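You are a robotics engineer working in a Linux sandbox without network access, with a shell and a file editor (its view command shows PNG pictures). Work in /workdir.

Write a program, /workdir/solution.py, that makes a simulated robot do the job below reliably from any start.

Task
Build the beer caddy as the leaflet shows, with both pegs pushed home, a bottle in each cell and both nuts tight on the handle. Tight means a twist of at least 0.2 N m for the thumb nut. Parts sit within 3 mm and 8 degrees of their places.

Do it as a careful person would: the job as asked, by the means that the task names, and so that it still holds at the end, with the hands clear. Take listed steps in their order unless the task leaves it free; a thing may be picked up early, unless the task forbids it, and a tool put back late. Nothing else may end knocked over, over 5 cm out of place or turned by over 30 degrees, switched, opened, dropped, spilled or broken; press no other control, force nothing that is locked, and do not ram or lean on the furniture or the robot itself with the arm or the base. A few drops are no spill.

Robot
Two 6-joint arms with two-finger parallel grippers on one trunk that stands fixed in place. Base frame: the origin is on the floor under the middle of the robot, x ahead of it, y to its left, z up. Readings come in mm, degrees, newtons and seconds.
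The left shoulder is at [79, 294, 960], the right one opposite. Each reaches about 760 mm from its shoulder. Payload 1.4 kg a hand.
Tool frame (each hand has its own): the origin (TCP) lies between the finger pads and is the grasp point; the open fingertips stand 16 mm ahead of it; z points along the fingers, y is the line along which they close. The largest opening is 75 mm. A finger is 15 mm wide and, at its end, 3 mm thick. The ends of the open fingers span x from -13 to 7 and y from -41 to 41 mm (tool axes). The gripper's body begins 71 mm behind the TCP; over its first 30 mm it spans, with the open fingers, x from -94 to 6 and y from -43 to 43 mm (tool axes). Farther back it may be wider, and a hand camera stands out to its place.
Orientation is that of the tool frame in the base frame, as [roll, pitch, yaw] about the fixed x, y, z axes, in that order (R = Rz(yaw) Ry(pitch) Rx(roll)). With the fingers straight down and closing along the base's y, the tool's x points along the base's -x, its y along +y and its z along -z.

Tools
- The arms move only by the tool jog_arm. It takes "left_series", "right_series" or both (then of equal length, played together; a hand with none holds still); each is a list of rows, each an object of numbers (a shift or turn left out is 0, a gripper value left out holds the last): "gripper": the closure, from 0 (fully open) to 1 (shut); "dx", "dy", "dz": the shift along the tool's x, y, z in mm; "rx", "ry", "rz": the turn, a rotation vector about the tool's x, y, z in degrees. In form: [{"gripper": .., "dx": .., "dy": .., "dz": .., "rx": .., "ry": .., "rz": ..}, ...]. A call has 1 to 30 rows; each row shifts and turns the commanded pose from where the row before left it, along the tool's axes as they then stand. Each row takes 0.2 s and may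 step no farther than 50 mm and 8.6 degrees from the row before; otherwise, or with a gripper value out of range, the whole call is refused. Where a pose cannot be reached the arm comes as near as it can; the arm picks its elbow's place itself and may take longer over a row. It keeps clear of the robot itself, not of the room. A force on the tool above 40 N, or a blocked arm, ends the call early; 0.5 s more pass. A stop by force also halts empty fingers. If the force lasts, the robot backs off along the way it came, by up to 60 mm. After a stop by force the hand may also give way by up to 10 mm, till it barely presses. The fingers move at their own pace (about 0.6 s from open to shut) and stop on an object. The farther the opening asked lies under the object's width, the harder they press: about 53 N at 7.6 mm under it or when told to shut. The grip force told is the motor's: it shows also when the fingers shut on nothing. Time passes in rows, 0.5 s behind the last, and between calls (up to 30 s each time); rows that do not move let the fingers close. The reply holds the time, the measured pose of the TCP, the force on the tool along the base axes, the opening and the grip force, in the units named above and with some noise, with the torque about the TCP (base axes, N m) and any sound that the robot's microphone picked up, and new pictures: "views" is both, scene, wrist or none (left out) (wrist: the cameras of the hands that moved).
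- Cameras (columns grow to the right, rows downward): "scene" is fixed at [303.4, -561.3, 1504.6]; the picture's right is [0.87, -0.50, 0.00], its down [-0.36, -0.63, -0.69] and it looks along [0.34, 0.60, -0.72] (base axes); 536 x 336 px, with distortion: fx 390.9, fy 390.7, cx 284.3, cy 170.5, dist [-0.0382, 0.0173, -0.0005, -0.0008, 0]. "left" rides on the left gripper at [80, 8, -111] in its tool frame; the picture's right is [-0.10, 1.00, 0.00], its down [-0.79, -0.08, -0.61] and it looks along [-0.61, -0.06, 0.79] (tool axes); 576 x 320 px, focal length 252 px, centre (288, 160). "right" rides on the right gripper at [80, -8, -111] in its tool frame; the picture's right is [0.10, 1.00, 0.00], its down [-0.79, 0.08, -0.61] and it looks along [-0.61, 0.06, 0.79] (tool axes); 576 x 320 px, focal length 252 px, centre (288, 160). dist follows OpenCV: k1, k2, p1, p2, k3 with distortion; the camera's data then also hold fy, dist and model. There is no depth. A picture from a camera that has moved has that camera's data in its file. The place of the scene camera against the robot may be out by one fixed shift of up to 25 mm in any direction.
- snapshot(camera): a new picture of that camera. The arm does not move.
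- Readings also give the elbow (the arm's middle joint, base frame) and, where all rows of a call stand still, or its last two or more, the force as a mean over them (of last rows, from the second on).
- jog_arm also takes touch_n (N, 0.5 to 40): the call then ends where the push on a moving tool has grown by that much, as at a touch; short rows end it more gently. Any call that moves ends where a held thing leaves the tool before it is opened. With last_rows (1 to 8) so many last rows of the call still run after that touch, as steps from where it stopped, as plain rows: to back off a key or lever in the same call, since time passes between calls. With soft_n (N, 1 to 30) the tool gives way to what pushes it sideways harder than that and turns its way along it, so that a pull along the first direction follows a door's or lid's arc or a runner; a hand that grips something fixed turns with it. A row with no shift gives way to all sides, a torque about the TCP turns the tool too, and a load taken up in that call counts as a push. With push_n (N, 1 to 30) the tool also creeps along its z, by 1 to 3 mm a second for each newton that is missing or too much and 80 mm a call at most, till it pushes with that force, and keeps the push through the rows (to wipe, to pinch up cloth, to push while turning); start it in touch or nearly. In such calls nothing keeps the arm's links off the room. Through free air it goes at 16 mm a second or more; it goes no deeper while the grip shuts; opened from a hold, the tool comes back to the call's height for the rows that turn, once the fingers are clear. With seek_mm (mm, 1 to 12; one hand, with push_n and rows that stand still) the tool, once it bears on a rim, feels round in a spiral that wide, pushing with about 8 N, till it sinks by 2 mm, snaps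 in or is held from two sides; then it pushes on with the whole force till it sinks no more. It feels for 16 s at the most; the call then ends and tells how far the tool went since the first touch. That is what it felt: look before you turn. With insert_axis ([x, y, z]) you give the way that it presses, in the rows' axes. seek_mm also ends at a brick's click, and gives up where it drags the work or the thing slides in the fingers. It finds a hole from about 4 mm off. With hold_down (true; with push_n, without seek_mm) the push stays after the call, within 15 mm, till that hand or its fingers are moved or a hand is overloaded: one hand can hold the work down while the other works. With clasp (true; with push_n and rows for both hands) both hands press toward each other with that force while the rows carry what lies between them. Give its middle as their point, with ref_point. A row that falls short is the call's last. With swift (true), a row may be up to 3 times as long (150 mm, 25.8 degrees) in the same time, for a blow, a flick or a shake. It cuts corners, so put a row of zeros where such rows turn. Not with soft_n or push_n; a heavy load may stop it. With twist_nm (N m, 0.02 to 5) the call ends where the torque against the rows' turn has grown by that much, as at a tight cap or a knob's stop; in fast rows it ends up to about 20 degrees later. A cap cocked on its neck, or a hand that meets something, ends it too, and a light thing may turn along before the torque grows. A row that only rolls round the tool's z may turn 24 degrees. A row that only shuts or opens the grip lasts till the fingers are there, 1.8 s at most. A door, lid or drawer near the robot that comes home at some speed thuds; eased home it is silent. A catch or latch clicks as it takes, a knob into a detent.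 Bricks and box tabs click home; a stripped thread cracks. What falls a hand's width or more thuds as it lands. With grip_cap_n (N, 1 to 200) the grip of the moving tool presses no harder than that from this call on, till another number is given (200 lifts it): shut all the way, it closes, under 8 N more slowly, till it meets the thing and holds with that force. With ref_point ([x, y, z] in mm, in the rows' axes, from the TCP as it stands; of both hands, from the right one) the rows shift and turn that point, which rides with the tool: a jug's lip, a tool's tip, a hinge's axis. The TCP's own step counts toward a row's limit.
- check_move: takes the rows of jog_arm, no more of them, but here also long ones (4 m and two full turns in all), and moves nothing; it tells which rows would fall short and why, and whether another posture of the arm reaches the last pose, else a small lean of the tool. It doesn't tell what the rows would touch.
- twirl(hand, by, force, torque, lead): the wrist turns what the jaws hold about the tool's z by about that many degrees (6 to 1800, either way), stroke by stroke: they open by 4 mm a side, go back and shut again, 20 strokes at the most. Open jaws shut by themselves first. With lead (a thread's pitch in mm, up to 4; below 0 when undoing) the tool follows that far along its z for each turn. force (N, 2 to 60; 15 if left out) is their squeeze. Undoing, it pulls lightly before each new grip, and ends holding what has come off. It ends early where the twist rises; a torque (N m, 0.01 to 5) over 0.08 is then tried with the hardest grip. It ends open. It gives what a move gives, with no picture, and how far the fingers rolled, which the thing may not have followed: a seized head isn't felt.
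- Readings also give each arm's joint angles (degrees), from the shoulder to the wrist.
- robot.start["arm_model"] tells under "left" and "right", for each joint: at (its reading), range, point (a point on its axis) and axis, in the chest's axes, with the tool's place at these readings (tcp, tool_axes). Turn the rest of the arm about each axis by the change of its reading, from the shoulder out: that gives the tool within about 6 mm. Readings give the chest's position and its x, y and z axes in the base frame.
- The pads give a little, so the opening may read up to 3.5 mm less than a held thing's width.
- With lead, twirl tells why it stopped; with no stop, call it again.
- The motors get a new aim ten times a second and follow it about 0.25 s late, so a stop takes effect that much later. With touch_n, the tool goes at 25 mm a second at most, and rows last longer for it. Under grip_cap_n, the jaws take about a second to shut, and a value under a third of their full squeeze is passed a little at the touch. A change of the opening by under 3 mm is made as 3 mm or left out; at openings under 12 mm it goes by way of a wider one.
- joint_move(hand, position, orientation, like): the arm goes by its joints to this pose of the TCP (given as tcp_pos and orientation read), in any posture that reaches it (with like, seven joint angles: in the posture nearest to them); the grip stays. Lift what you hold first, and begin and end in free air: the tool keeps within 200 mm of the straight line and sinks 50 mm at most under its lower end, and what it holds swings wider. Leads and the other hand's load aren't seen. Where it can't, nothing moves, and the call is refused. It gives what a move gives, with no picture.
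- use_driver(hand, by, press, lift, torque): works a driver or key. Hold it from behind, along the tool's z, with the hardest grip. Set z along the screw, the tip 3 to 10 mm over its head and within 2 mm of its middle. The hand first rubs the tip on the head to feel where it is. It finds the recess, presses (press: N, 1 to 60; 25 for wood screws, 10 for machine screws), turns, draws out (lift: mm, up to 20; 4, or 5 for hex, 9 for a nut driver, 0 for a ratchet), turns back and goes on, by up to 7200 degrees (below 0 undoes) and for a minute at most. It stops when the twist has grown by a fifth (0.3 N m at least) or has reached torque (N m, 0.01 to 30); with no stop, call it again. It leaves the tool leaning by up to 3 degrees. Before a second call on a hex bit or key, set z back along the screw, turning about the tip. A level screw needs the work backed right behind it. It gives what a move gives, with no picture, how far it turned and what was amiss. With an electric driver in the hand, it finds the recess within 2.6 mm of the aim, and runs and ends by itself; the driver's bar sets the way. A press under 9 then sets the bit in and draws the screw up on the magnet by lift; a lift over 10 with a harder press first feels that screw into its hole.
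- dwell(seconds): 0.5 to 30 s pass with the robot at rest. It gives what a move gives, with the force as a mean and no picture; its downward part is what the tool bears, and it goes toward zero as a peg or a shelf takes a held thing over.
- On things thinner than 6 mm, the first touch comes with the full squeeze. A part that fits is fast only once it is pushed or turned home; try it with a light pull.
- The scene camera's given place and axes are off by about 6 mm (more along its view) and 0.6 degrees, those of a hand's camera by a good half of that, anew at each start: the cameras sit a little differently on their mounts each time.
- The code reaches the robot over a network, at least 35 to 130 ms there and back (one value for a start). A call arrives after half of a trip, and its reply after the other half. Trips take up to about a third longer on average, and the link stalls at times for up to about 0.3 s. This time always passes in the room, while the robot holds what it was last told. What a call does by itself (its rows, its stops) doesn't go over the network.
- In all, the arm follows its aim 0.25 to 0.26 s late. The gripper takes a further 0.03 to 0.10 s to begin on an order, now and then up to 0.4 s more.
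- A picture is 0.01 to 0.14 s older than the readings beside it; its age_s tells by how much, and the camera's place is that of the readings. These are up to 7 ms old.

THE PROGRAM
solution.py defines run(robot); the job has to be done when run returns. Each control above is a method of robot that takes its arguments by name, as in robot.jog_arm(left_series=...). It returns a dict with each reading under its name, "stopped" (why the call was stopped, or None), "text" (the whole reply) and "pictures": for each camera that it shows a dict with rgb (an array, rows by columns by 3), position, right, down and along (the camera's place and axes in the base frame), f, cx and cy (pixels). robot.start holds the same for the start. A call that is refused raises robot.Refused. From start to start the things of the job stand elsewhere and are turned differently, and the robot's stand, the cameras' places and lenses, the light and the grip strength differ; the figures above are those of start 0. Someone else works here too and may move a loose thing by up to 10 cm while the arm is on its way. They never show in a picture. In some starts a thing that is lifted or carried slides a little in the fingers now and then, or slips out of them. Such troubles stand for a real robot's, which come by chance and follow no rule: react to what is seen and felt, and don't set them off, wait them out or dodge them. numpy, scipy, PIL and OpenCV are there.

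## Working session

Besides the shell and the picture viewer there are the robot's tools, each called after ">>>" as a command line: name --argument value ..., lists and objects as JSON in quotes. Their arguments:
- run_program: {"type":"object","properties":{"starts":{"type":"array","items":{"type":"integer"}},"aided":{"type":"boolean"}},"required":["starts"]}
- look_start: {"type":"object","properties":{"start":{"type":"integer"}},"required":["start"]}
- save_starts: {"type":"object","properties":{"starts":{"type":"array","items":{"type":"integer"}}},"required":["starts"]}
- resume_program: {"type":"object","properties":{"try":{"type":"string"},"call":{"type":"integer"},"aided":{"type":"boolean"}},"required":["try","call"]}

Start 0 reads:
time: 0.0
left_tcp_pos: [332.2, 203.3, 963.3]
left_orientation: [-179.9, -1.6, 179.7]
left_ft_force: [0.4, 0.8, -0.4]
left_ft_torque: [0.02, 0.02, -0.02]
left_gripper_width: 75.0
left_finger_force: 0.1
left_joint angles: [16.8, 14.3, 0.0, 92.5, 74.7, 89.5, 16.5]
left_elbow: [142.3, 275.0, 1216.0]
right_tcp_pos: [270.2, -50.7, 962.9]
right_orientation: [179.9, 0.9, -179.8]
right_ft_force: [-0.1, 0.2, 0.4]
right_ft_torque: [-0.01, -0.02, -0.02]
right_gripper_width: 75.0
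right_finger_force: 0.1
right_joint angles: [44.7, 17.9, 0.0, 87.6, 73.9, 90.6, 44.5]
right_elbow: [132.0, -228.9, 1210.9]
chest position: [0.0, 0.1, 960.0]
chest axes: [[1.0, 0.0, 0.0], [0.0, 1.0, 0.0], [0.0, 0.0, 1.0]]
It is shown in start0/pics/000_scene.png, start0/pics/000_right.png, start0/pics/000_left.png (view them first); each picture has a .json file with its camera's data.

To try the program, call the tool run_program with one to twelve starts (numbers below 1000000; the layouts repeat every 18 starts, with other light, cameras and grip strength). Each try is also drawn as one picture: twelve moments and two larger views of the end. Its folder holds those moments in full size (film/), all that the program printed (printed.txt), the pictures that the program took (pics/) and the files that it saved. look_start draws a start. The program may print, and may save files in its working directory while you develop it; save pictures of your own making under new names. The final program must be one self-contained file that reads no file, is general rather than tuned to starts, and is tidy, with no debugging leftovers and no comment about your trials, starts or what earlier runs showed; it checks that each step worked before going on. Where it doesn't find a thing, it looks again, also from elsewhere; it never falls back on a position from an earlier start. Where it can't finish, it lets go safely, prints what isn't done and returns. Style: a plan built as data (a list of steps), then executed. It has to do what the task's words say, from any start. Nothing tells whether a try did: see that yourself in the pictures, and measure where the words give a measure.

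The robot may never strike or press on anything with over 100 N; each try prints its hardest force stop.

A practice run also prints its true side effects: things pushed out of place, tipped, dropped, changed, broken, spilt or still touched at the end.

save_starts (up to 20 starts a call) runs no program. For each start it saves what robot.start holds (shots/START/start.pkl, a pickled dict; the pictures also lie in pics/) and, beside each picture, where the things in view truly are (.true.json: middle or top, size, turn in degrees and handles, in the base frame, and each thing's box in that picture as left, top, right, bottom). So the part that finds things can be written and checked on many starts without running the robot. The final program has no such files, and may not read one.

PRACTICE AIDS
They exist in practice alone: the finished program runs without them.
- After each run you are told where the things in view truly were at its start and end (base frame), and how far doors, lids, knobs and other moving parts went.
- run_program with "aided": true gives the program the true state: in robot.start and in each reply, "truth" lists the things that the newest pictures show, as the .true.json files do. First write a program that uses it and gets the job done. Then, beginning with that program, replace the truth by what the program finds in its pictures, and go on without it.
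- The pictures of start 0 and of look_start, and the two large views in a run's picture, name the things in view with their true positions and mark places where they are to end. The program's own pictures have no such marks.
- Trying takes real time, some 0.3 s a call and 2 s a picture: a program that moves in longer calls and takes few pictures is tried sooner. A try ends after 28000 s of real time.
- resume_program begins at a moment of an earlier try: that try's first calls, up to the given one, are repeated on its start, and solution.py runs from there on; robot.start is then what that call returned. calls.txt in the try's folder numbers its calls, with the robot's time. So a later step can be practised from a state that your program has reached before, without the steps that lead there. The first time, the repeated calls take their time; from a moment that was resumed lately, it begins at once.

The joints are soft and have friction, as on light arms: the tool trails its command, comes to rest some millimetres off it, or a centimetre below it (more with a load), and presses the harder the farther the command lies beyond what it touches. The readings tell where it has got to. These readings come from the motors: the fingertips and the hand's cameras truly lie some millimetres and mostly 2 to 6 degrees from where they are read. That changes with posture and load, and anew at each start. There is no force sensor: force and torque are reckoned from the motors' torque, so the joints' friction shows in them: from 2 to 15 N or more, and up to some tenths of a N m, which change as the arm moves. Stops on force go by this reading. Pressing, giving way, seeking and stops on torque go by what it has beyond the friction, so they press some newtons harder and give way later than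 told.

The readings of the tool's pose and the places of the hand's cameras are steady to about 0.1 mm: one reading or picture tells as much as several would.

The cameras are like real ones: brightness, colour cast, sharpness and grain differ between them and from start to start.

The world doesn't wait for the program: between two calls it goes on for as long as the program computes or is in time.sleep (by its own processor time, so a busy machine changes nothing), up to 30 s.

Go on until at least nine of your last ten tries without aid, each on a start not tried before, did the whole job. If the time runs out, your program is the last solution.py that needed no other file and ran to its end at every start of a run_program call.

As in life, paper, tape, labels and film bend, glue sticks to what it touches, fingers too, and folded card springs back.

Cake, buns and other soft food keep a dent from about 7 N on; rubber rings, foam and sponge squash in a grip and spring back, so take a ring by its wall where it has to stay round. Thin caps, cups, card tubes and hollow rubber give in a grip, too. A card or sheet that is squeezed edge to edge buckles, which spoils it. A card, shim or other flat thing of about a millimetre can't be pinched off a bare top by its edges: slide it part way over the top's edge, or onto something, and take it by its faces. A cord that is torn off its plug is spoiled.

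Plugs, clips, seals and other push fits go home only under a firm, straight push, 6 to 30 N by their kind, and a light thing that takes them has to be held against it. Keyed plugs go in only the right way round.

```bash
cd /workdir; ls -laR . | head -60; cat start0/pics/*.json
```

```text
.:
total 16
drwxr-xr-x  4 agent agent 4096 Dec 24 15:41 .
drwxr-xr-x 22 root  root  4096 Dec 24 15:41 ..
drwxr-xr-x  2 agent agent 4096 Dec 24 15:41 pics
drwxr-xr-x  3 agent agent 4096 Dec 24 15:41 start0

./pics:
total 8
drwxr-xr-x 2 agent agent 4096 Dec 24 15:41 .
drwxr-xr-x 4 agent agent 4096 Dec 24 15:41 ..

./start0:
total 12
drwxr-xr-x 3 agent agent 4096 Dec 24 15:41 .
drwxr-xr-x 4 agent agent 4096 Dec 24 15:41 ..
drwxr-xr-x 2 agent agent 4096 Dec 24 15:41 pics

./start0/pics:
total 864
drwxr-xr-x 2 agent agent   4096 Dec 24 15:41 .
drwxr-xr-x 3 agent agent   4096 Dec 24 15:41 ..
-rw-r--r-- 1 agent agent    198 Jan  1  1970 000_left.json
-rw-r--r-- 1 agent agent 253132 Jan  1  1970 000_left.png
-rw-r--r-- 1 agent agent    196 Jan  1  1970 000_right.json
-rw-r--r-- 1 agent agent 281689 Jan  1  1970 000_right.png
-rw-r--r-- 1 agent agent    276 Jan  1  1970 000_scene.json
-rw-r--r-- 1 agent agent 325621 Jan  1  1970 000_scene.png
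{"position": [255.6, 211.2, 1077.1], "right": [0.1027, 0.9947, -0.0027], "down": [0.8036, -0.0814, 0.5896], "along": [0.5862, -0.0628, -0.8077], "f": 252.2, "cx": 288.0, "cy": 160.0, "age_s": 0.028}{"position": [188.7, -59.3, 1072.9], "right": [-0.1006, 0.9949, 0.0008], "down": [0.7772, 0.0781, 0.6244], "along": [0.6211, 0.0635, -0.7812], "f": 252.2, "cx": 288.0, "cy": 160.0, "age_s": 0.048}{"position": [303.4, -561.3, 1504.6], "right": [0.8669, -0.4985, 0.0], "down": [-0.3607, -0.6274, -0.6901], "along": [0.344, 0.5983, -0.7237], "f": 390.9, "cx": 284.3, "cy": 170.5, "fy": 390.7, "dist": [-0.0382, 0.0173, -0.0005, -0.0008, 0], "model": "radial", "age_s": 0.045}
```

View /workdir/start0/pics/000_scene.png

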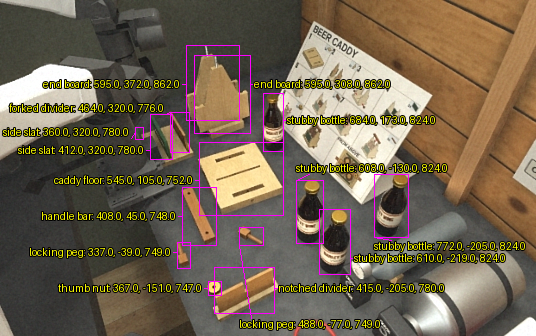

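View /workdir/start0/pics/000_right.png

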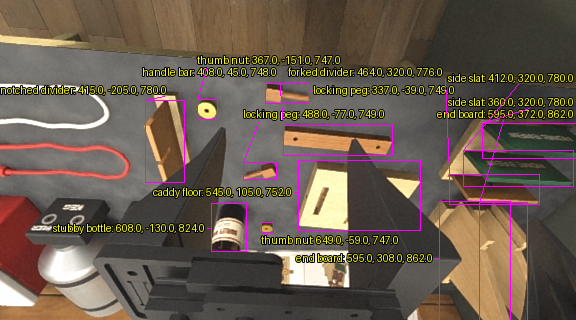

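View /workdir/start0/pics/000_left.png

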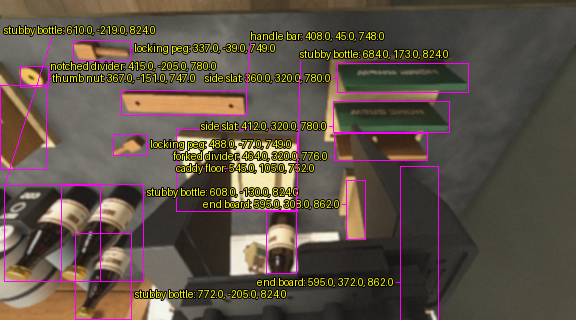

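>>> save_starts --starts '[0,1,2,3,4,5,6,7,8,9,10,11,12,13,14,15,16,17]'

```text
shots/0: start.pkl, pics/000_scene.true.json, pics/000_right.true.json, pics/000_left.true.json
shots/1: start.pkl, pics/000_scene.true.json, pics/000_right.true.json, pics/000_left.true.json
shots/2: start.pkl, pics/000_scene.true.json, pics/000_right.true.json, pics/000_left.true.json
shots/3: start.pkl, pics/000_scene.true.json, pics/000_right.true.json, pics/000_left.true.json
shots/4: start.pkl, pics/000_scene.true.json, pics/000_right.true.json, pics/000_left.true.json
shots/5: start.pkl, pics/000_scene.true.json, pics/000_right.true.json, pics/000_left.true.json
shots/6: start.pkl, pics/000_scene.true.json, pics/000_right.true.json, pics/000_left.true.json
shots/7: start.pkl, pics/000_scene.true.json, pics/000_right.true.json, pics/000_left.true.json
shots/8: start.pkl, pics/000_scene.true.json, pics/000_right.true.json, pics/000_left.true.json
shots/9: start.pkl, pics/000_scene.true.json, pics/000_right.true.json, pics/000_left.true.json
shots/10: start.pkl, pics/000_scene.true.json, pics/000_right.true.json, pics/000_left.true.json
shots/11: start.pkl, pics/000_scene.true.json, pics/000_right.true.json, pics/000_left.true.json
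shots/12: start.pkl, pics/000_scene.true.json, pics/000_right.true.json, pics/000_left.true.json
shots/13: start.pkl, pics/000_scene.true.json, pics/000_right.true.json, pics/000_left.true.json
shots/14: start.pkl, pics/000_scene.true.json, pics/000_right.true.json, pics/000_left.true.json
shots/15: start.pkl, pics/000_scene.true.json, pics/000_right.true.json, pics/000_left.true.json
shots/16: start.pkl, pics/000_scene.true.json, pics/000_right.true.json, pics/000_left.true.json
shots/17: start.pkl, pics/000_scene.true.json, pics/000_right.true.json, pics/000_left.true.json
```

```bash
cd /workdir; nproc; free -g; python3 -c "import cv2, scipy, numpy, sys; print(cv2.__version__, scipy.__version__, numpy.__version__, sys.version)"; pip list 2>/dev/null; which gcc g++
```

```text
2
               total        used        free      shared  buff/cache   available
Mem:               3           0           3           0           0           3
Swap:              0           0           0
4.12.0 1.16.1 2.3.5 3.13.15 (main, Aug  5 2026, 12:25:43) [GCC 15.3.0]which: no gcc in (/usr/local/sbin:/usr/local/bin:/usr/sbin:/usr/bin:/sbin:/bin)
which: no g++ in (/usr/local/sbin:/usr/local/bin:/usr/sbin:/usr/bin:/sbin:/bin)
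```

```bash
cd /workdir; ls -la shots/0 shots/0/pics; cat shots/0/pics/000_scene.true.json; echo; python3 -c "
import pickle
d=pickle.load(open('shots/0/start.pkl','rb'))
for k,v in d.items():
    if k=='pictures':
        for c,p in v.items(): print(c,{a:(b if a!='rgb' else b.shape) for a,b in p.items()})
    else: print(k,':',v)
"
```

```text
shots/0:
total 1628
drwxr-xr-x  3 agent agent    4096 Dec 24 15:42 .
drwxr-xr-x 20 agent agent    4096 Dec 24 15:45 ..
drwxr-xr-x  2 agent agent    4096 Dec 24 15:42 pics
-rw-r--r--  1 agent agent 1650968 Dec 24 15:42 start.pkl

shots/0/pics:
total 852
drwxr-xr-x 2 agent agent   4096 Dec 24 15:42 .
drwxr-xr-x 3 agent agent   4096 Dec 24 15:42 ..
-rw-r--r-- 1 agent agent    198 Jan  1  1970 000_left.json
-rw-r--r-- 1 agent agent 235046 Jan  1  1970 000_left.png
-rw-r--r-- 1 agent agent   2717 Jan  1  1970 000_left.true.json
-rw-r--r-- 1 agent agent    196 Jan  1  1970 000_right.json
-rw-r--r-- 1 agent agent 276653 Jan  1  1970 000_right.png
-rw-r--r-- 1 agent agent   2675 Jan  1  1970 000_right.true.json
-rw-r--r-- 1 agent agent    276 Jan  1  1970 000_scene.json
-rw-r--r-- 1 agent agent 320159 Jan  1  1970 000_scene.png
-rw-r--r-- 1 agent agent   2732 Jan  1  1970 000_scene.true.json
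{"time_s": 0.0, "things": [{"name": "caddy floor", "centre": [545.0, 105.0, 752.0], "size": [184.0, 160.0, 24.0], "yaw": -95.0, "tilt": 0, "foot_top_z": [740.0, 764.0], "box": [199, 142, 283, 215]}, {"name": "end board", "centre": [595.0, 372.0, 862.0], "size": [12.0, 156.0, 237.0], "yaw": -90.0, "tilt": 0, "foot_top_z": [744.0, 981.0], "box": [186, 45, 239, 120]}, {"name": "locking peg", "centre": [488.0, -77.0, 749.0], "size": [18.0, 18.0, 60.0], "yaw": -64.0, "tilt": 90, "foot_top_z": [740.0, 758.0], "box": [239, 227, 263, 245]}, {"name": "side slat", "centre": [360.0, 320.0, 780.0], "size": [129.0, 8.0, 72.0], "yaw": -90.0, "tilt": 0, "foot_top_z": [744.0, 816.0], "box": [135, 127, 143, 139]}, {"name": "end board", "centre": [595.0, 308.0, 862.0], "size": [12.0, 156.0, 237.0], "yaw": 90.0, "tilt": 0, "foot_top_z": [744.0, 981.0], "box": [194, 55, 250, 133]}, {"name": "locking peg", "centre": [337.0, -39.0, 749.0], "size": [18.0, 18.0, 60.0], "yaw": -96.0, "tilt": 90, "foot_top_z": [740.0, 758.0], "box": [177, 242, 190, 268]}, {"name": "side slat", "centre": [412.0, 320.0, 780.0], "size": [129.0, 8.0, 72.0], "yaw": -90.0, "tilt": 0, "foot_top_z": [744.0, 816.0], "box": [150, 114, 172, 159]}, {"name": "notched divider", "centre": [415.0, -205.0, 780.0], "size": [119.0, 6.0, 72.0], "yaw": 0.0, "tilt": 0, "foot_top_z": [744.0, 816.0], "box": [214, 267, 274, 313]}, {"name": "forked divider", "centre": [464.0, 320.0, 776.0], "size": [119.0, 6.0, 64.0], "yaw": -90.0, "tilt": 0, "foot_top_z": [744.0, 808.0], "box": [170, 112, 189, 152]}, {"name": "handle bar", "centre": [408.0, 45.0, 748.0], "size": [168.0, 26.0, 16.0], "yaw": -93.0, "tilt": 0, "foot_top_z": [740.0, 756.0], "box": [182, 187, 216, 245]}, {"name": "stubby bottle", "centre": [608.0, -130.0, 824.0], "size": [54.0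, 54.0, 168.0], "yaw": -159.0, "tilt": 0, "foot_top_z": [740.0, 908.0], "box": [296, 180, 323, 243]}, {"name": "stubby bottle", "centre": [684.0, 173.0, 824.0], "size": [54.0, 54.0, 168.0], "yaw": 79.0, "tilt": 0, "foot_top_z": [740.0, 908.0], "box": [263, 93, 283, 151]}, {"name": "stubby bottle", "centre": [772.0, -205.0, 824.0], "size": [54.0, 54.0, 168.0], "yaw": -4.0, "tilt": 0, "foot_top_z": [740.0, 908.0], "box": [374, 174, 408, 237]}, {"name": "stubby bottle", "centre": [610.0, -219.0, 824.0], "size": [54.0, 54.0, 168.0], "yaw": -113.0, "tilt": 0, "foot_top_z": [740.0, 908.0], "box": [319, 209, 350, 274]}, {"name": "thumb nut", "centre": [649.0, -59.0, 747.0], "size": [25.0, 25.0, 14.0], "yaw": 141.0, "tilt": 0, "foot_top_z": [740.0, 754.0]}, {"name": "thumb nut", "centre": [367.0, -151.0, 747.0], "size": [25.0, 25.0, 14.0], "yaw": -162.0, "tilt": 0, "foot_top_z": [740.0, 754.0], "box": [208, 281, 221, 295]}]}
stopped : None
text : time: 0.0
left_tcp_pos: [332.2, 203.3, 963.3]
left_orientation: [-179.9, -1.6, 179.7]
left_ft_force: [0.4, 0.8, -0.4]
left_ft_torque: [0.02, 0.02, -0.02]
left_gripper_width: 75.0
left_finger_force: 0.1
left_joint angles: [16.8, 14.3, 0.0, 92.5, 74.7, 89.5, 16.5]
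left_elbow: [142.3, 275.0, 1216.0]
right_tcp_pos: [270.2, -50.7, 962.9]
right_orientation: [179.9, 0.9, -179.8]
right_ft_force: [-0.1, 0.2, 0.4]
right_ft_torque: [-0.01, -0.02, -0.02]
right_gripper_width: 75.0
right_finger_force: 0.1
right_joint angles: [44.7, 17.9, 0.0, 87.6, 73.9, 90.6, 44.5]
right_elbow: [132.0, -228.9, 1210.9]
chest position: [0.0, 0.1, 960.0]
chest axes: [[1.0, 0.0, 0.0], [0.0, 1.0, 0.0], [0.0, 0.0, 1.0]]
time : 0.0
left_tcp_pos : [332.2, 203.3, 963.3]
left_orientation : [-179.9, -1.6, 179.7]
left_ft_force : [0.4, 0.8, -0.4]
left_ft_torque : [0.02, 0.02, -0.02]
left_gripper_width : 75.0
left_finger_force : 0.1
left_joint angles : [16.8, 14.3, 0.0, 92.5, 74.7, 89.5, 16.5]
left_elbow : [142.3, 275.0, 1216.0]
right_tcp_pos : [270.2, -50.7, 962.9]
right_orientation : [179.9, 0.9, -179.8]
right_ft_force : [-0.1, 0.2, 0.4]
right_ft_torque : [-0.01, -0.02, -0.02]
right_gripper_width : 75.0
right_finger_force : 0.1
right_joint angles : [44.7, 17.9, 0.0, 87.6, 73.9, 90.6, 44.5]
right_elbow : [132.0, -228.9, 1210.9]
chest position : [0.0, 0.1, 960.0]
chest axes : [[1.0, 0.0, 0.0], [0.0, 1.0, 0.0], [0.0, 0.0, 1.0]]
scene {'position': array([ 303.4, -561.3, 1504.6]), 'right': array([ 0.8669, -0.4985,  0.    ]), 'down': array([-0.3607, -0.6274, -0.6901]), 'along': array([ 0.344 ,  0.5983, -0.7237]), 'f': 390.9, 'cx': 284.3, 'cy': 170.5, 'fy': 390.7, 'dist': array([-0.0382,  0.0173, -0.0005, -0.0008,  0.    ]), 'model': 'radial', 'age_s': 0.045, 'rgb': (336, 536, 3)}
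right {'position': array([ 188.7,  -59.3, 1072.9]), 'right': array([-1.006e-01,  9.949e-01,  8.000e-04]), 'down': array([0.7772, 0.0781, 0.6244]), 'along': array([ 0.6211,  0.0635, -0.7812]), 'f': 252.2, 'cx': 288.0, 'cy': 160.0, 'age_s': 0.048, 'rgb': (320, 576, 3)}
left {'position': array([ 255.6,  211.2, 1077.1]), 'right': array([ 0.1027,  0.9947, -0.0027]), 'down': array([ 0.8036, -0.0814,  0.5896]), 'along': array([ 0.5862, -0.0628, -0.8077]), 'f': 252.2, 'cx': 288.0, 'cy': 160.0, 'age_s': 0.028, 'rgb': (320, 576, 3)}
arm_model : {'left': {'at': [16.79, 14.31, 0.0, 92.53, 74.68, 89.47, 16.49], 'range': [[-148.0, 173.0], [-88.0, 118.0], [0.0, 0.0], [2.0, 175.0], [-88.0, 88.0], [2.0, 178.0], [-118.0, 118.0]], 'point': [[60.0, 300.0, -40.9], [79.1, 294.2, 0.0], [79.1, 294.2, 0.0], [141.6, 275.4, 255.8], [382.7, 202.6, 242.3], [418.7, 191.8, 167.3], [379.9, 203.1, 133.0]], 'axis': [[0.0, 0.0, -1.0], [0.2889, 0.9574, 0.0], [0.0, 0.0, 0.0], [0.2889, 0.9574, 0.0], [0.2889, 0.9574, 0.0], [0.957, -0.2888, -0.0265], [0.028, 0.0011, 0.9996]], 'slides': [False, False, False, False, False, False, False], 'tcp': [332.2, 203.2, 3.3], 'tool_axes': [[-0.9996, 0.0051, 0.028], [0.0051, 1.0, -0.0013], [-0.028, -0.0011, -0.9996]]}, 'right': {'at': [44.7, 17.9, 0.0, 87.56, 73.86, 90.58, 44.5], 'range': [[-148.0, 173.0], [-88.0, 118.0], [0.0, 0.0], [2.0, 175.0], [-88.0, 88.0], [2.0, 178.0], [-118.0, 118.0]], 'point': [[60.0, -300.0, -40.9], [74.2, -285.9, 0.0], [74.2, -285.9, 0.0], [131.9, -228.8, 251.2], [311.1, -51.5, 243.8], [339.8, -23.1, 170.3], [312.3, -50.9, 134.5]], 'axis': [[0.0, 0.0, 1.0], [-0.7034, 0.7108, 0.0], [0.0, 0.0, 0.0], [-0.7034, 0.7108, 0.0], [-0.7034, 0.7108, 0.0], [-0.7107, -0.7033, -0.012], [0.0157, 0.0012, -0.9999]], 'slides': [False, False, False, False, False, False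, False], 'tcp': [270.3, -50.8, 2.8], 'tool_axes': [[-0.9999, -0.0035, -0.0157], [-0.0035, 1.0, 0.0012], [0.0157, 0.0012, -0.9999]]}}
```

```bash
cd /workdir; mkdir -p v; cat > up.py <<'E'
import sys,cv2
# up.py in out scale [x0 y0 x1 y1]
im=cv2.imread(sys.argv[1]); s=float(sys.argv[3])
if len(sys.argv)>4:
    x0,y0,x1,y1=map(int,sys.argv[4:8]); im=im[y0:y1,x0:x1]
cv2.imwrite(sys.argv[2],cv2.resize(im,None,fx=s,fy=s,interpolation=cv2.INTER_CUBIC))
E
python3 up.py shots/0/pics/000_scene.png v/a.png 3; python3 up.py shots/0/pics/000_right.png v/b.png 2.5;python3 up.py shots/0/pics/000_left.png v/c.png 2.5; cat shots/0/pics/000_left.true.json
```

```text
{"time_s": 0.0, "things": [{"name": "caddy floor", "centre": [545.0, 105.0, 752.0], "size": [184.0, 160.0, 24.0], "yaw": -95.0, "tilt": 0, "foot_top_z": [740.0, 764.0], "box": [176, 129, 297, 211]}, {"name": "end board", "centre": [595.0, 372.0, 862.0], "size": [12.0, 156.0, 237.0], "yaw": -90.0, "tilt": 0, "foot_top_z": [744.0, 981.0], "box": [400, 166, 438, 320]}, {"name": "locking peg", "centre": [488.0, -77.0, 749.0], "size": [18.0, 18.0, 60.0], "yaw": -64.0, "tilt": 90, "foot_top_z": [740.0, 758.0], "box": [113, 134, 146, 155]}, {"name": "side slat", "centre": [360.0, 320.0, 780.0], "size": [129.0, 8.0, 72.0], "yaw": -90.0, "tilt": 0, "foot_top_z": [744.0, 816.0], "box": [337, 63, 468, 92]}, {"name": "end board", "centre": [595.0, 308.0, 862.0], "size": [12.0, 156.0, 237.0], "yaw": 90.0, "tilt": 0, "foot_top_z": [744.0, 981.0], "box": [346, 180, 365, 239]}, {"name": "locking peg", "centre": [337.0, -39.0, 749.0], "size": [18.0, 18.0, 60.0], "yaw": -96.0, "tilt": 90, "foot_top_z": [740.0, 758.0], "box": [73, 40, 130, 60]}, {"name": "side slat", "centre": [412.0, 320.0, 780.0], "size": [129.0, 8.0, 72.0], "yaw": -90.0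, "tilt": 0, "foot_top_z": [744.0, 816.0], "box": [333, 101, 449, 132]}, {"name": "notched divider", "centre": [415.0, -205.0, 780.0], "size": [119.0, 6.0, 72.0], "yaw": 0.0, "tilt": 0, "foot_top_z": [744.0, 816.0], "box": [0, 85, 46, 169]}, {"name": "forked divider", "centre": [464.0, 320.0, 776.0], "size": [119.0, 6.0, 64.0], "yaw": -90.0, "tilt": 0, "foot_top_z": [744.0, 808.0], "box": [334, 133, 427, 160]}, {"name": "handle bar", "centre": [408.0, 45.0, 748.0], "size": [168.0, 26.0, 16.0], "yaw": -93.0, "tilt": 0, "foot_top_z": [740.0, 756.0], "box": [121, 90, 246, 115]}, {"name": "stubby bottle", "centre": [608.0, -130.0, 824.0], "size": [54.0, 54.0, 168.0], "yaw": -159.0, "tilt": 0, "foot_top_z": [740.0, 908.0], "box": [61, 184, 143, 281]}, {"name": "stubby bottle", "centre": [684.0, 173.0, 824.0], "size": [54.0, 54.0, 168.0], "yaw": 79.0, "tilt": 0, "foot_top_z": [740.0, 908.0], "box": [266, 210, 296, 273]}, {"name": "stubby bottle", "centre": [772.0, -205.0, 824.0], "size": [54.0, 54.0, 168.0], "yaw": -4.0, "tilt": 0, "foot_top_z": [740.0, 908.0], "box": [75, 233, 131, 319]}, {"name": "stubby bottle", "centre": [610.0, -219.0, 824.0], "size": [54.0, 54.0, 168.0], "yaw": -113.0, "tilt": 0, "foot_top_z": [740.0, 908.0], "box": [4, 185, 100, 281]}, {"name": "thumb nut", "centre": [649.0, -59.0, 747.0], "size": [25.0, 25.0, 14.0], "yaw": 141.0, "tilt": 0, "foot_top_z": [740.0, 754.0]}, {"name": "thumb nut", "centre": [367.0, -151.0, 747.0], "size": [25.0, 25.0, 14.0], "yaw": -162.0, "tilt": 0, "foot_top_z": [740.0, 754.0], "box": [20, 66, 48, 87]}]}
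```

View /workdir/v/a.png

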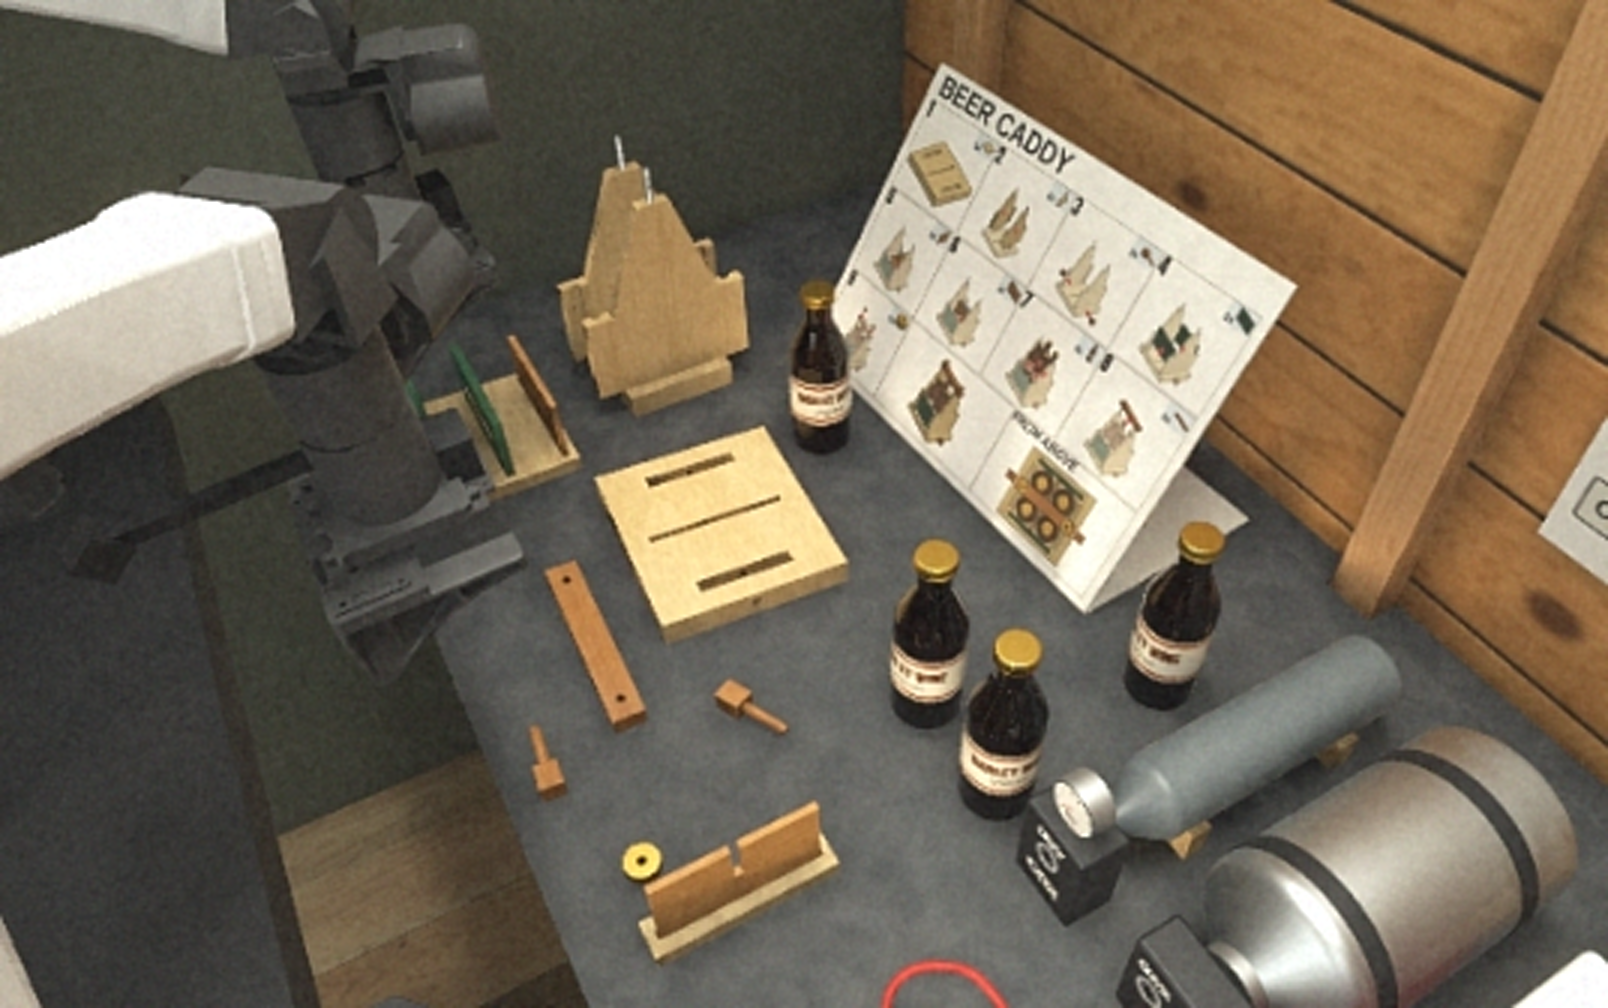

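View /workdir/v/b.png

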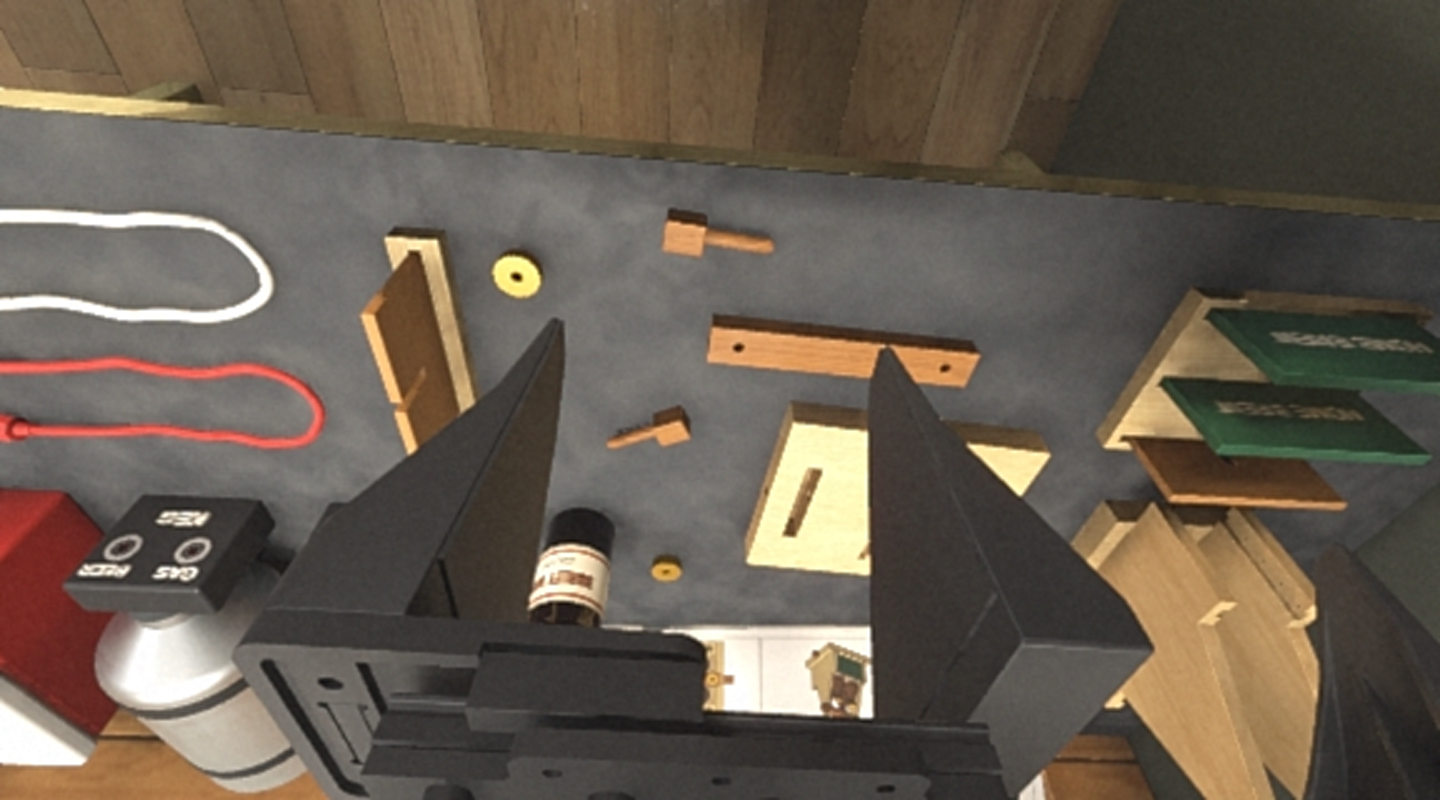

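View /workdir/v/c.png

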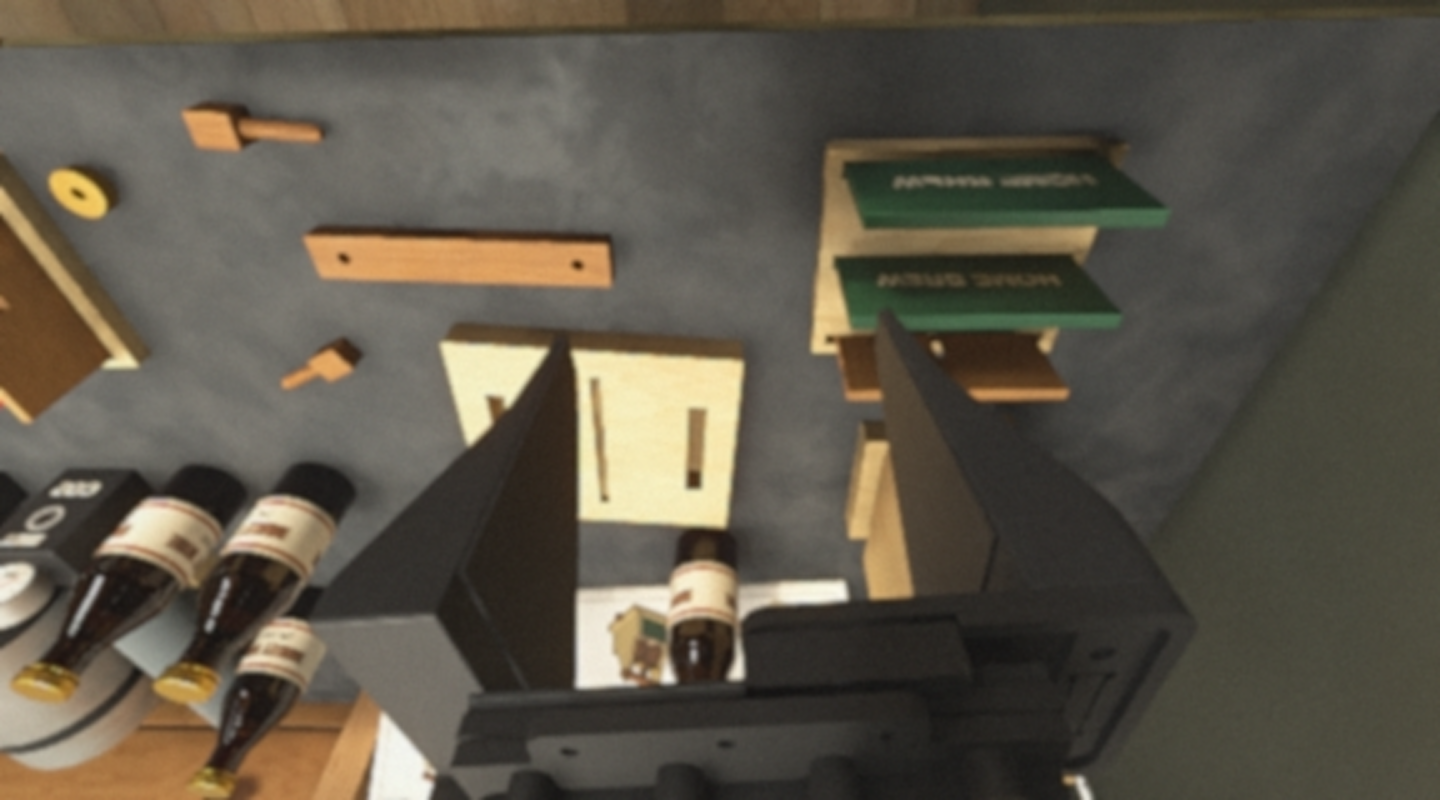

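>>> look_start --start 1

```text
time: 0.0
left_tcp_pos: [325.8, 224.4, 998.9]
left_orientation: [-179.8, 0.5, 179.9]
left_ft_force: [-0.5, -0.3, 0.3]
left_ft_torque: [-0.01, -0.04, -0.04]
left_gripper_width: 75.0
left_finger_force: 0.1
left_joint angles: [13.7, 9.9, 0.0, 89.5, 80.2, 89.9, 13.6]
left_elbow: [122.9, 284.8, 1220.0]
right_tcp_pos: [292.5, -408.4, 959.6]
right_orientation: [-179.3, -1.2, 179.8]
right_ft_force: [0.8, 0.5, 1.1]
right_ft_torque: [-0.01, 0.02, 0.03]
right_gripper_width: 75.0
right_finger_force: 0.1
right_joint angles: [-20.8, 6.4, 0.0, 102.7, 71.7, 91.1, -20.6]
right_elbow: [105.9, -317.1, 1222.0]
chest position: [0.0, 0.1, 959.9]
chest axes: [[1.0, 0.0, 0.0], [0.0, 1.0, 0.0], [0.0, 0.0, 1.0]]
pictures: runs/002_start1/pics/000_scene.png, runs/002_start1/pics/000_right.png, runs/002_start1/pics/000_left.png
```

```bash
cd /workdir; python3 -c "
import cv2,numpy as np
for k in range(3):
    ims=[cv2.resize(cv2.imread(f'shots/{i}/pics/000_scene.png'),None,fx=1.5,fy=1.5,interpolation=cv2.INTER_CUBIC) for i in range(k*6,k*6+6)]
    cv2.imwrite(f'v/m{k}.png',np.vstack([np.hstack(ims[j*2:j*2+2]) for j in range(3)]))
"
python3 - <<'E'
import json,pickle
for i in range(18):
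    T={}
    for c in ['scene','left','right']:
        for t in json.load(open(f'/workdir/shots/{i}/pics/000_{c}.true.json'))['things']:
            T[(t['name'],tuple(t['centre']))]=t
    d=pickle.load(open(f'/workdir/shots/{i}/start.pkl','rb'))
    print('==',i,d['left_tcp_pos'],d['right_tcp_pos'],d['chest position'],d['pictures']['scene']['position'], len(T))
    s=''
    for k in sorted(T):
        t=T[k]; s+=f"{t['name'].split()[0][:5]}{t['name'].split()[1][:3]}({t['centre'][0]:.0f},{t['centre'][1]:.0f},{t['centre'][2]:.0f};{t['yaw']:.0f}) "
    print(s)
E
```

```text
== 0 [332.2, 203.3, 963.3] [270.2, -50.7, 962.9] [0.0, 0.1, 960.0] [ 303.4 -561.3 1504.6] 16
caddyflo(545,105,752;-95) endboa(595,308,862;90) endboa(595,372,862;-90) forkediv(464,320,776;-90) handlbar(408,45,748;-93) lockipeg(337,-39,749;-96) lockipeg(488,-77,749;-64) notchdiv(415,-205,780;0) sidesla(360,320,780;-90) sidesla(412,320,780;-90) stubbbot(608,-130,824;-159) stubbbot(610,-219,824;-113) stubbbot(684,173,824;79) stubbbot(772,-205,824;-4) thumbnut(367,-151,747;-162) thumbnut(649,-59,747;141) 
== 1 [325.8, 224.4, 998.9] [292.5, -408.4, 959.6] [0.0, 0.1, 959.9] [ 233.6 -514.3 1617.5] 16
caddyflo(647,84,752;-75) endboa(645,308,862;90) endboa(645,372,862;-90) forkediv(514,320,776;-90) handlbar(501,106,748;-89) lockipeg(449,14,749;-89) lockipeg(511,-90,749;-111) notchdiv(465,-205,780;0) sidesla(410,320,780;-90) sidesla(462,320,780;-90) stubbbot(405,-110,824;89) stubbbot(594,-101,824;37) stubbbot(600,-209,824;-105) stubbbot(689,-102,824;-46) thumbnut(371,63,747;-31) thumbnut(447,204,747;-86) 
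== 2 [347.0, 192.6, 964.0] [269.2, -448.4, 1008.4] [-0.2, -0.0, 959.8] [ -233.5 -1308.8  1785. ] 16
caddyflo(535,9,752;-177) endboa(595,208,862;90) endboa(595,272,862;-90) forkediv(464,220,776;-90) handlbar(402,-116,748;179) lockipeg(403,-201,749;-63) lockipeg(474,-229,749;-107) notchdiv(415,-305,780;0) sidesla(360,220,780;-90) sidesla(412,220,780;-90) stubbbot(549,-336,824;92) stubbbot(549,-174,824;-92) stubbbot(634,-344,824;-158) stubbbot(649,-204,824;-34) thumbnut(368,23,747;-7) thumbnut(539,-239,747;119) 
== 3 [286.7, 171.3, 1030.6] [310.0, -124.2, 992.2] [0.2, -0.1, 960.0] [-120.4 -945.3 2106.3] 16
caddyflo(495,50,752;-156) endboa(545,258,862;90) endboa(545,322,862;-90) forkediv(414,270,776;-90) handlbar(337,79,748;-88) lockipeg(408,-114,749;-86) lockipeg(430,-194,749;-113) notchdiv(365,-255,780;0) sidesla(310,270,780;-90) sidesla(362,270,780;-90) stubbbot(499,-202,824;94) stubbbot(516,-113,824;-138) stubbbot(580,-282,824;100) stubbbot(607,-161,824;74) thumbnut(315,-149,747;165) thumbnut(317,-312,747;44) 
== 4 [348.7, 188.2, 963.8] [279.6, -433.7, 960.5] [0.0, 0.1, 959.9] [ 239.8 -556.7 1631.2] 16
caddyflo(449,117,752;-98) endboa(545,308,862;90) endboa(545,372,862;-90) forkediv(414,320,776;-90) handlbar(271,-219,748;-89) lockipeg(299,26,749;-123) lockipeg(309,-75,749;-93) notchdiv(365,-205,780;0) sidesla(310,320,780;-90) sidesla(362,320,780;-90) stubbbot(502,-56,824;178) stubbbot(515,-244,824;151) stubbbot(621,-67,824;-50) stubbbot(621,115,824;10) thumbnut(420,-19,747;-131) thumbnut(440,-155,747;151) 
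== 5 [315.3, 235.8, 963.1] [290.7, -416.6, 960.8] [0.2, -0.1, 960.0] [ 119.4 -161.5 1788.3] 16
caddyflo(493,26,752;6) endboa(495,258,862;90) endboa(495,322,862;-90) forkediv(364,270,776;-90) handlbar(326,17,748;-70) lockipeg(302,-178,749;-65) lockipeg(361,-168,749;-93) notchdiv(315,-255,780;0) sidesla(260,270,780;-90) sidesla(312,270,780;-90) stubbbot(438,-200,824;61) stubbbot(448,-114,824;88) stubbbot(550,-218,824;-106) stubbbot(552,-110,824;85) thumbnut(239,45,747;-110) thumbnut(462,192,747;103) 
== 6 [309.6, 125.5, 963.6] [317.1, -102.4, 963.8] [0.1, 0.0, 960.0] [ 416.7 -801.2 1351.9] 16
caddyflo(599,-48,752;-91) endboa(645,208,862;90) endboa(645,272,862;-90) forkediv(514,220,776;-90) handlbar(471,22,748;102) lockipeg(485,-221,749;-67) lockipeg(546,-201,749;-105) notchdiv(465,-305,780;0) sidesla(410,220,780;-90) sidesla(462,220,780;-90) stubbbot(405,-195,824;124) stubbbot(627,-282,824;27) stubbbot(710,-188,824;90) stubbbot(736,-71,824;11) thumbnut(446,-105,747;68) thumbnut(484,-396,747;67) 
== 7 [307.4, 249.5, 962.8] [270.2, -34.6, 1001.4] [0.1, -0.0, 960.0] [  85.   318.  2078.6] 16
caddyflo(476,120,752;83) endboa(495,358,862;90) endboa(495,422,862;-90) forkediv(364,370,776;-90) handlbar(506,282,748;18) lockipeg(268,-63,749;-54) lockipeg(271,57,749;-103) notchdiv(315,-155,780;0) sidesla(260,370,780;-90) sidesla(312,370,780;-90) stubbbot(259,-205,824;-94) stubbbot(299,180,824;9) stubbbot(515,-43,824;-9) stubbbot(558,-161,824;-78) thumbnut(351,31,747;-45) thumbnut(403,-19,747;-4) 
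== 8 [312.7, 116.2, 964.0] [288.5, -169.5, 989.0] [0.0, 0.1, 960.0] [ 206.6 -655.6 1497.5] 16
caddyflo(478,12,752;89) endboa(545,208,862;90) endboa(545,272,862;-90) forkediv(414,220,776;-90) handlbar(307,-163,748;106) lockipeg(368,-243,749;-95) lockipeg(409,-142,749;-85) notchdiv(365,-305,780;0) sidesla(310,220,780;-90) sidesla(362,220,780;-90) stubbbot(476,-210,824;-9) stubbbot(488,-339,824;170) stubbbot(577,-313,824;-108) stubbbot(589,-200,824;139) thumbnut(340,-352,747;17) thumbnut(623,-98,747;26) 
== 9 [338.4, 210.1, 962.8] [279.1, -434.0, 960.9] [-0.1, -0.1, 960.0] [ 333.2 -227.4 1765.6] 16
caddyflo(655,-10,752;-113) endboa(645,258,862;90) endboa(645,322,862;-90) forkediv(514,270,776;-90) handlbar(507,90,748;85) lockipeg(504,-74,749;-61) lockipeg(532,-203,749;-111) notchdiv(465,-255,780;0) sidesla(410,270,780;-90) sidesla(462,270,780;-90) stubbbot(375,-42,824;143) stubbbot(618,-190,824;-4) stubbbot(663,-285,824;-135) stubbbot(777,-252,824;40) thumbnut(373,-122,747;-117) thumbnut(444,112,747;65) 
== 10 [270.3, 288.9, 1018.8] [273.0, 0.5, 963.5] [-0.1, -0.0, 960.1] [  76.4  358.4 2062.7] 16
caddyflo(468,171,752;75) endboa(495,358,862;90) endboa(495,422,862;-90) forkediv(364,370,776;-90) handlbar(294,199,748;-69) lockipeg(296,-62,749;-77) lockipeg(355,-23,749;-89) notchdiv(315,-155,780;0) sidesla(260,370,780;-90) sidesla(312,370,780;-90) stubbbot(263,56,824;158) stubbbot(433,-64,824;134) stubbbot(566,-8,824;-113) stubbbot(568,-161,824;109) thumbnut(243,-119,747;136) thumbnut(332,-207,747;75) 
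== 11 [304.6, 250.8, 1013.8] [263.8, -62.6, 963.1] [-0.0, 0.0, 960.1] [ 225.8 -659.3 1452. ] 16
caddyflo(602,-29,752;-108) endboa(595,258,862;90) endboa(595,322,862;-90) forkediv(464,270,776;-90) handlbar(457,146,748;175) lockipeg(350,-71,749;-84) lockipeg(410,-203,749;-109) notchdiv(415,-255,780;0) sidesla(360,270,780;-90) sidesla(412,270,780;-90) stubbbot(369,20,824;155) stubbbot(586,-294,824;169) stubbbot(621,-197,824;109) stubbbot(795,-269,824;-3) thumbnut(355,-185,747;44) thumbnut(458,25,747;-24) 
== 12 [277.8, 282.6, 1028.0] [308.5, -375.7, 962.1] [0.1, 0.2, 960.2] [ 205.1  -92.2 1801.1] 16
caddyflo(576,173,752;92) endboa(545,358,862;90) endboa(545,422,862;-90) forkediv(414,370,776;-90) handlbar(296,200,748;-114) lockipeg(368,-100,749;-121) lockipeg(455,37,749;-77) notchdiv(365,-155,780;0) sidesla(310,370,780;-90) sidesla(362,370,780;-90) stubbbot(384,-205,824;106) stubbbot(406,175,824;148) stubbbot(537,-47,824;-121) stubbbot(560,-175,824;98) thumbnut(316,2,747;7) thumbnut(406,85,747;21) 
== 13 [301.7, 151.4, 988.4] [301.4, -140.1, 963.6] [-0.2, 0.1, 959.7] [  -78.3 -1361.5  1705.8] 16
caddyflo(561,32,752;11) endboa(545,208,862;90) endboa(545,272,862;-90) forkediv(414,220,776;-90) handlbar(353,62,748;-8) lockipeg(348,-112,749;-89) lockipeg(427,-180,749;-75) notchdiv(365,-305,780;0) sidesla(310,220,780;-90) sidesla(362,220,780;-90) stubbbot(400,-36,824;-170) stubbbot(518,-236,824;-6) stubbbot(605,-178,824;133) stubbbot(719,-300,824;3) thumbnut(353,-353,747;119) thumbnut(479,-168,747;-154) 
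== 14 [347.6, 193.7, 964.4] [267.5, -459.8, 961.2] [-0.2, -0.0, 960.0] [ 249.9  -43.1 1808.8] 16
caddyflo(536,63,752;-110) endboa(545,258,862;90) endboa(545,322,862;-90) forkediv(414,270,776;-90) handlbar(343,32,748;98) lockipeg(380,-136,749;-92) lockipeg(476,-199,749;-106) notchdiv(365,-255,780;0) sidesla(310,270,780;-90) sidesla(362,270,780;-90) stubbbot(298,-171,824;51) stubbbot(426,-311,824;-85) stubbbot(586,-159,824;-157) stubbbot(685,-241,824;-65) thumbnut(502,-297,747;173) thumbnut(547,-281,747;-154) 
== 15 [332.0, 217.4, 997.5] [319.1, -108.1, 963.6] [0.0, -0.0, 959.9] [  -72.1 -1168.9  1902.4] 16
caddyflo(526,-38,752;-92) endboa(545,208,862;90) endboa(545,272,862;-90) forkediv(414,220,776;-90) handlbar(391,111,748;-1) lockipeg(362,-220,749;-81) lockipeg(403,-199,749;-89) notchdiv(365,-305,780;0) sidesla(310,220,780;-90) sidesla(362,220,780;-90) stubbbot(365,-92,824;-117) stubbbot(483,-191,824;144) stubbbot(582,-271,824;179) stubbbot(605,125,824;-128) thumbnut(283,-58,747;129) thumbnut(446,-265,747;-107) 
== 16 [319.9, 357.2, 1028.9] [303.6, -385.3, 961.1] [0.1, -0.0, 959.8] [  60.2 -372.6 1678.8] 16
caddyflo(549,153,752;180) endboa(545,358,862;90) endboa(545,422,862;-90) forkediv(414,370,776;-90) handlbar(379,122,748;-100) lockipeg(405,-68,749;-60) lockipeg(465,-37,749;-99) notchdiv(365,-155,780;0) sidesla(310,370,780;-90) sidesla(362,370,780;-90) stubbbot(535,-47,824;-77) stubbbot(565,-146,824;-156) stubbbot(627,-47,824;-105) stubbbot(736,-180,824;10) thumbnut(319,-22,747;-18) thumbnut(394,258,747;-55) 
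== 17 [327.7, 262.4, 992.2] [292.9, -412.3, 960.3] [0.1, -0.2, 959.8] [  71.4 -226.8 2127. ] 16
caddyflo(488,101,752;-43) endboa(545,308,862;90) endboa(545,372,862;-90) forkediv(414,320,776;-90) handlbar(325,56,748;87) lockipeg(347,-80,749;-90) lockipeg(402,-82,749;-93) notchdiv(365,-205,780;0) sidesla(310,320,780;-90) sidesla(362,320,780;-90) stubbbot(476,-231,824;-99) stubbbot(488,-91,824;-71) stubbbot(599,-182,824;-94) stubbbot(625,-79,824;-37) thumbnut(282,-162,747;82) thumbnut(434,-165,747;113) 
```

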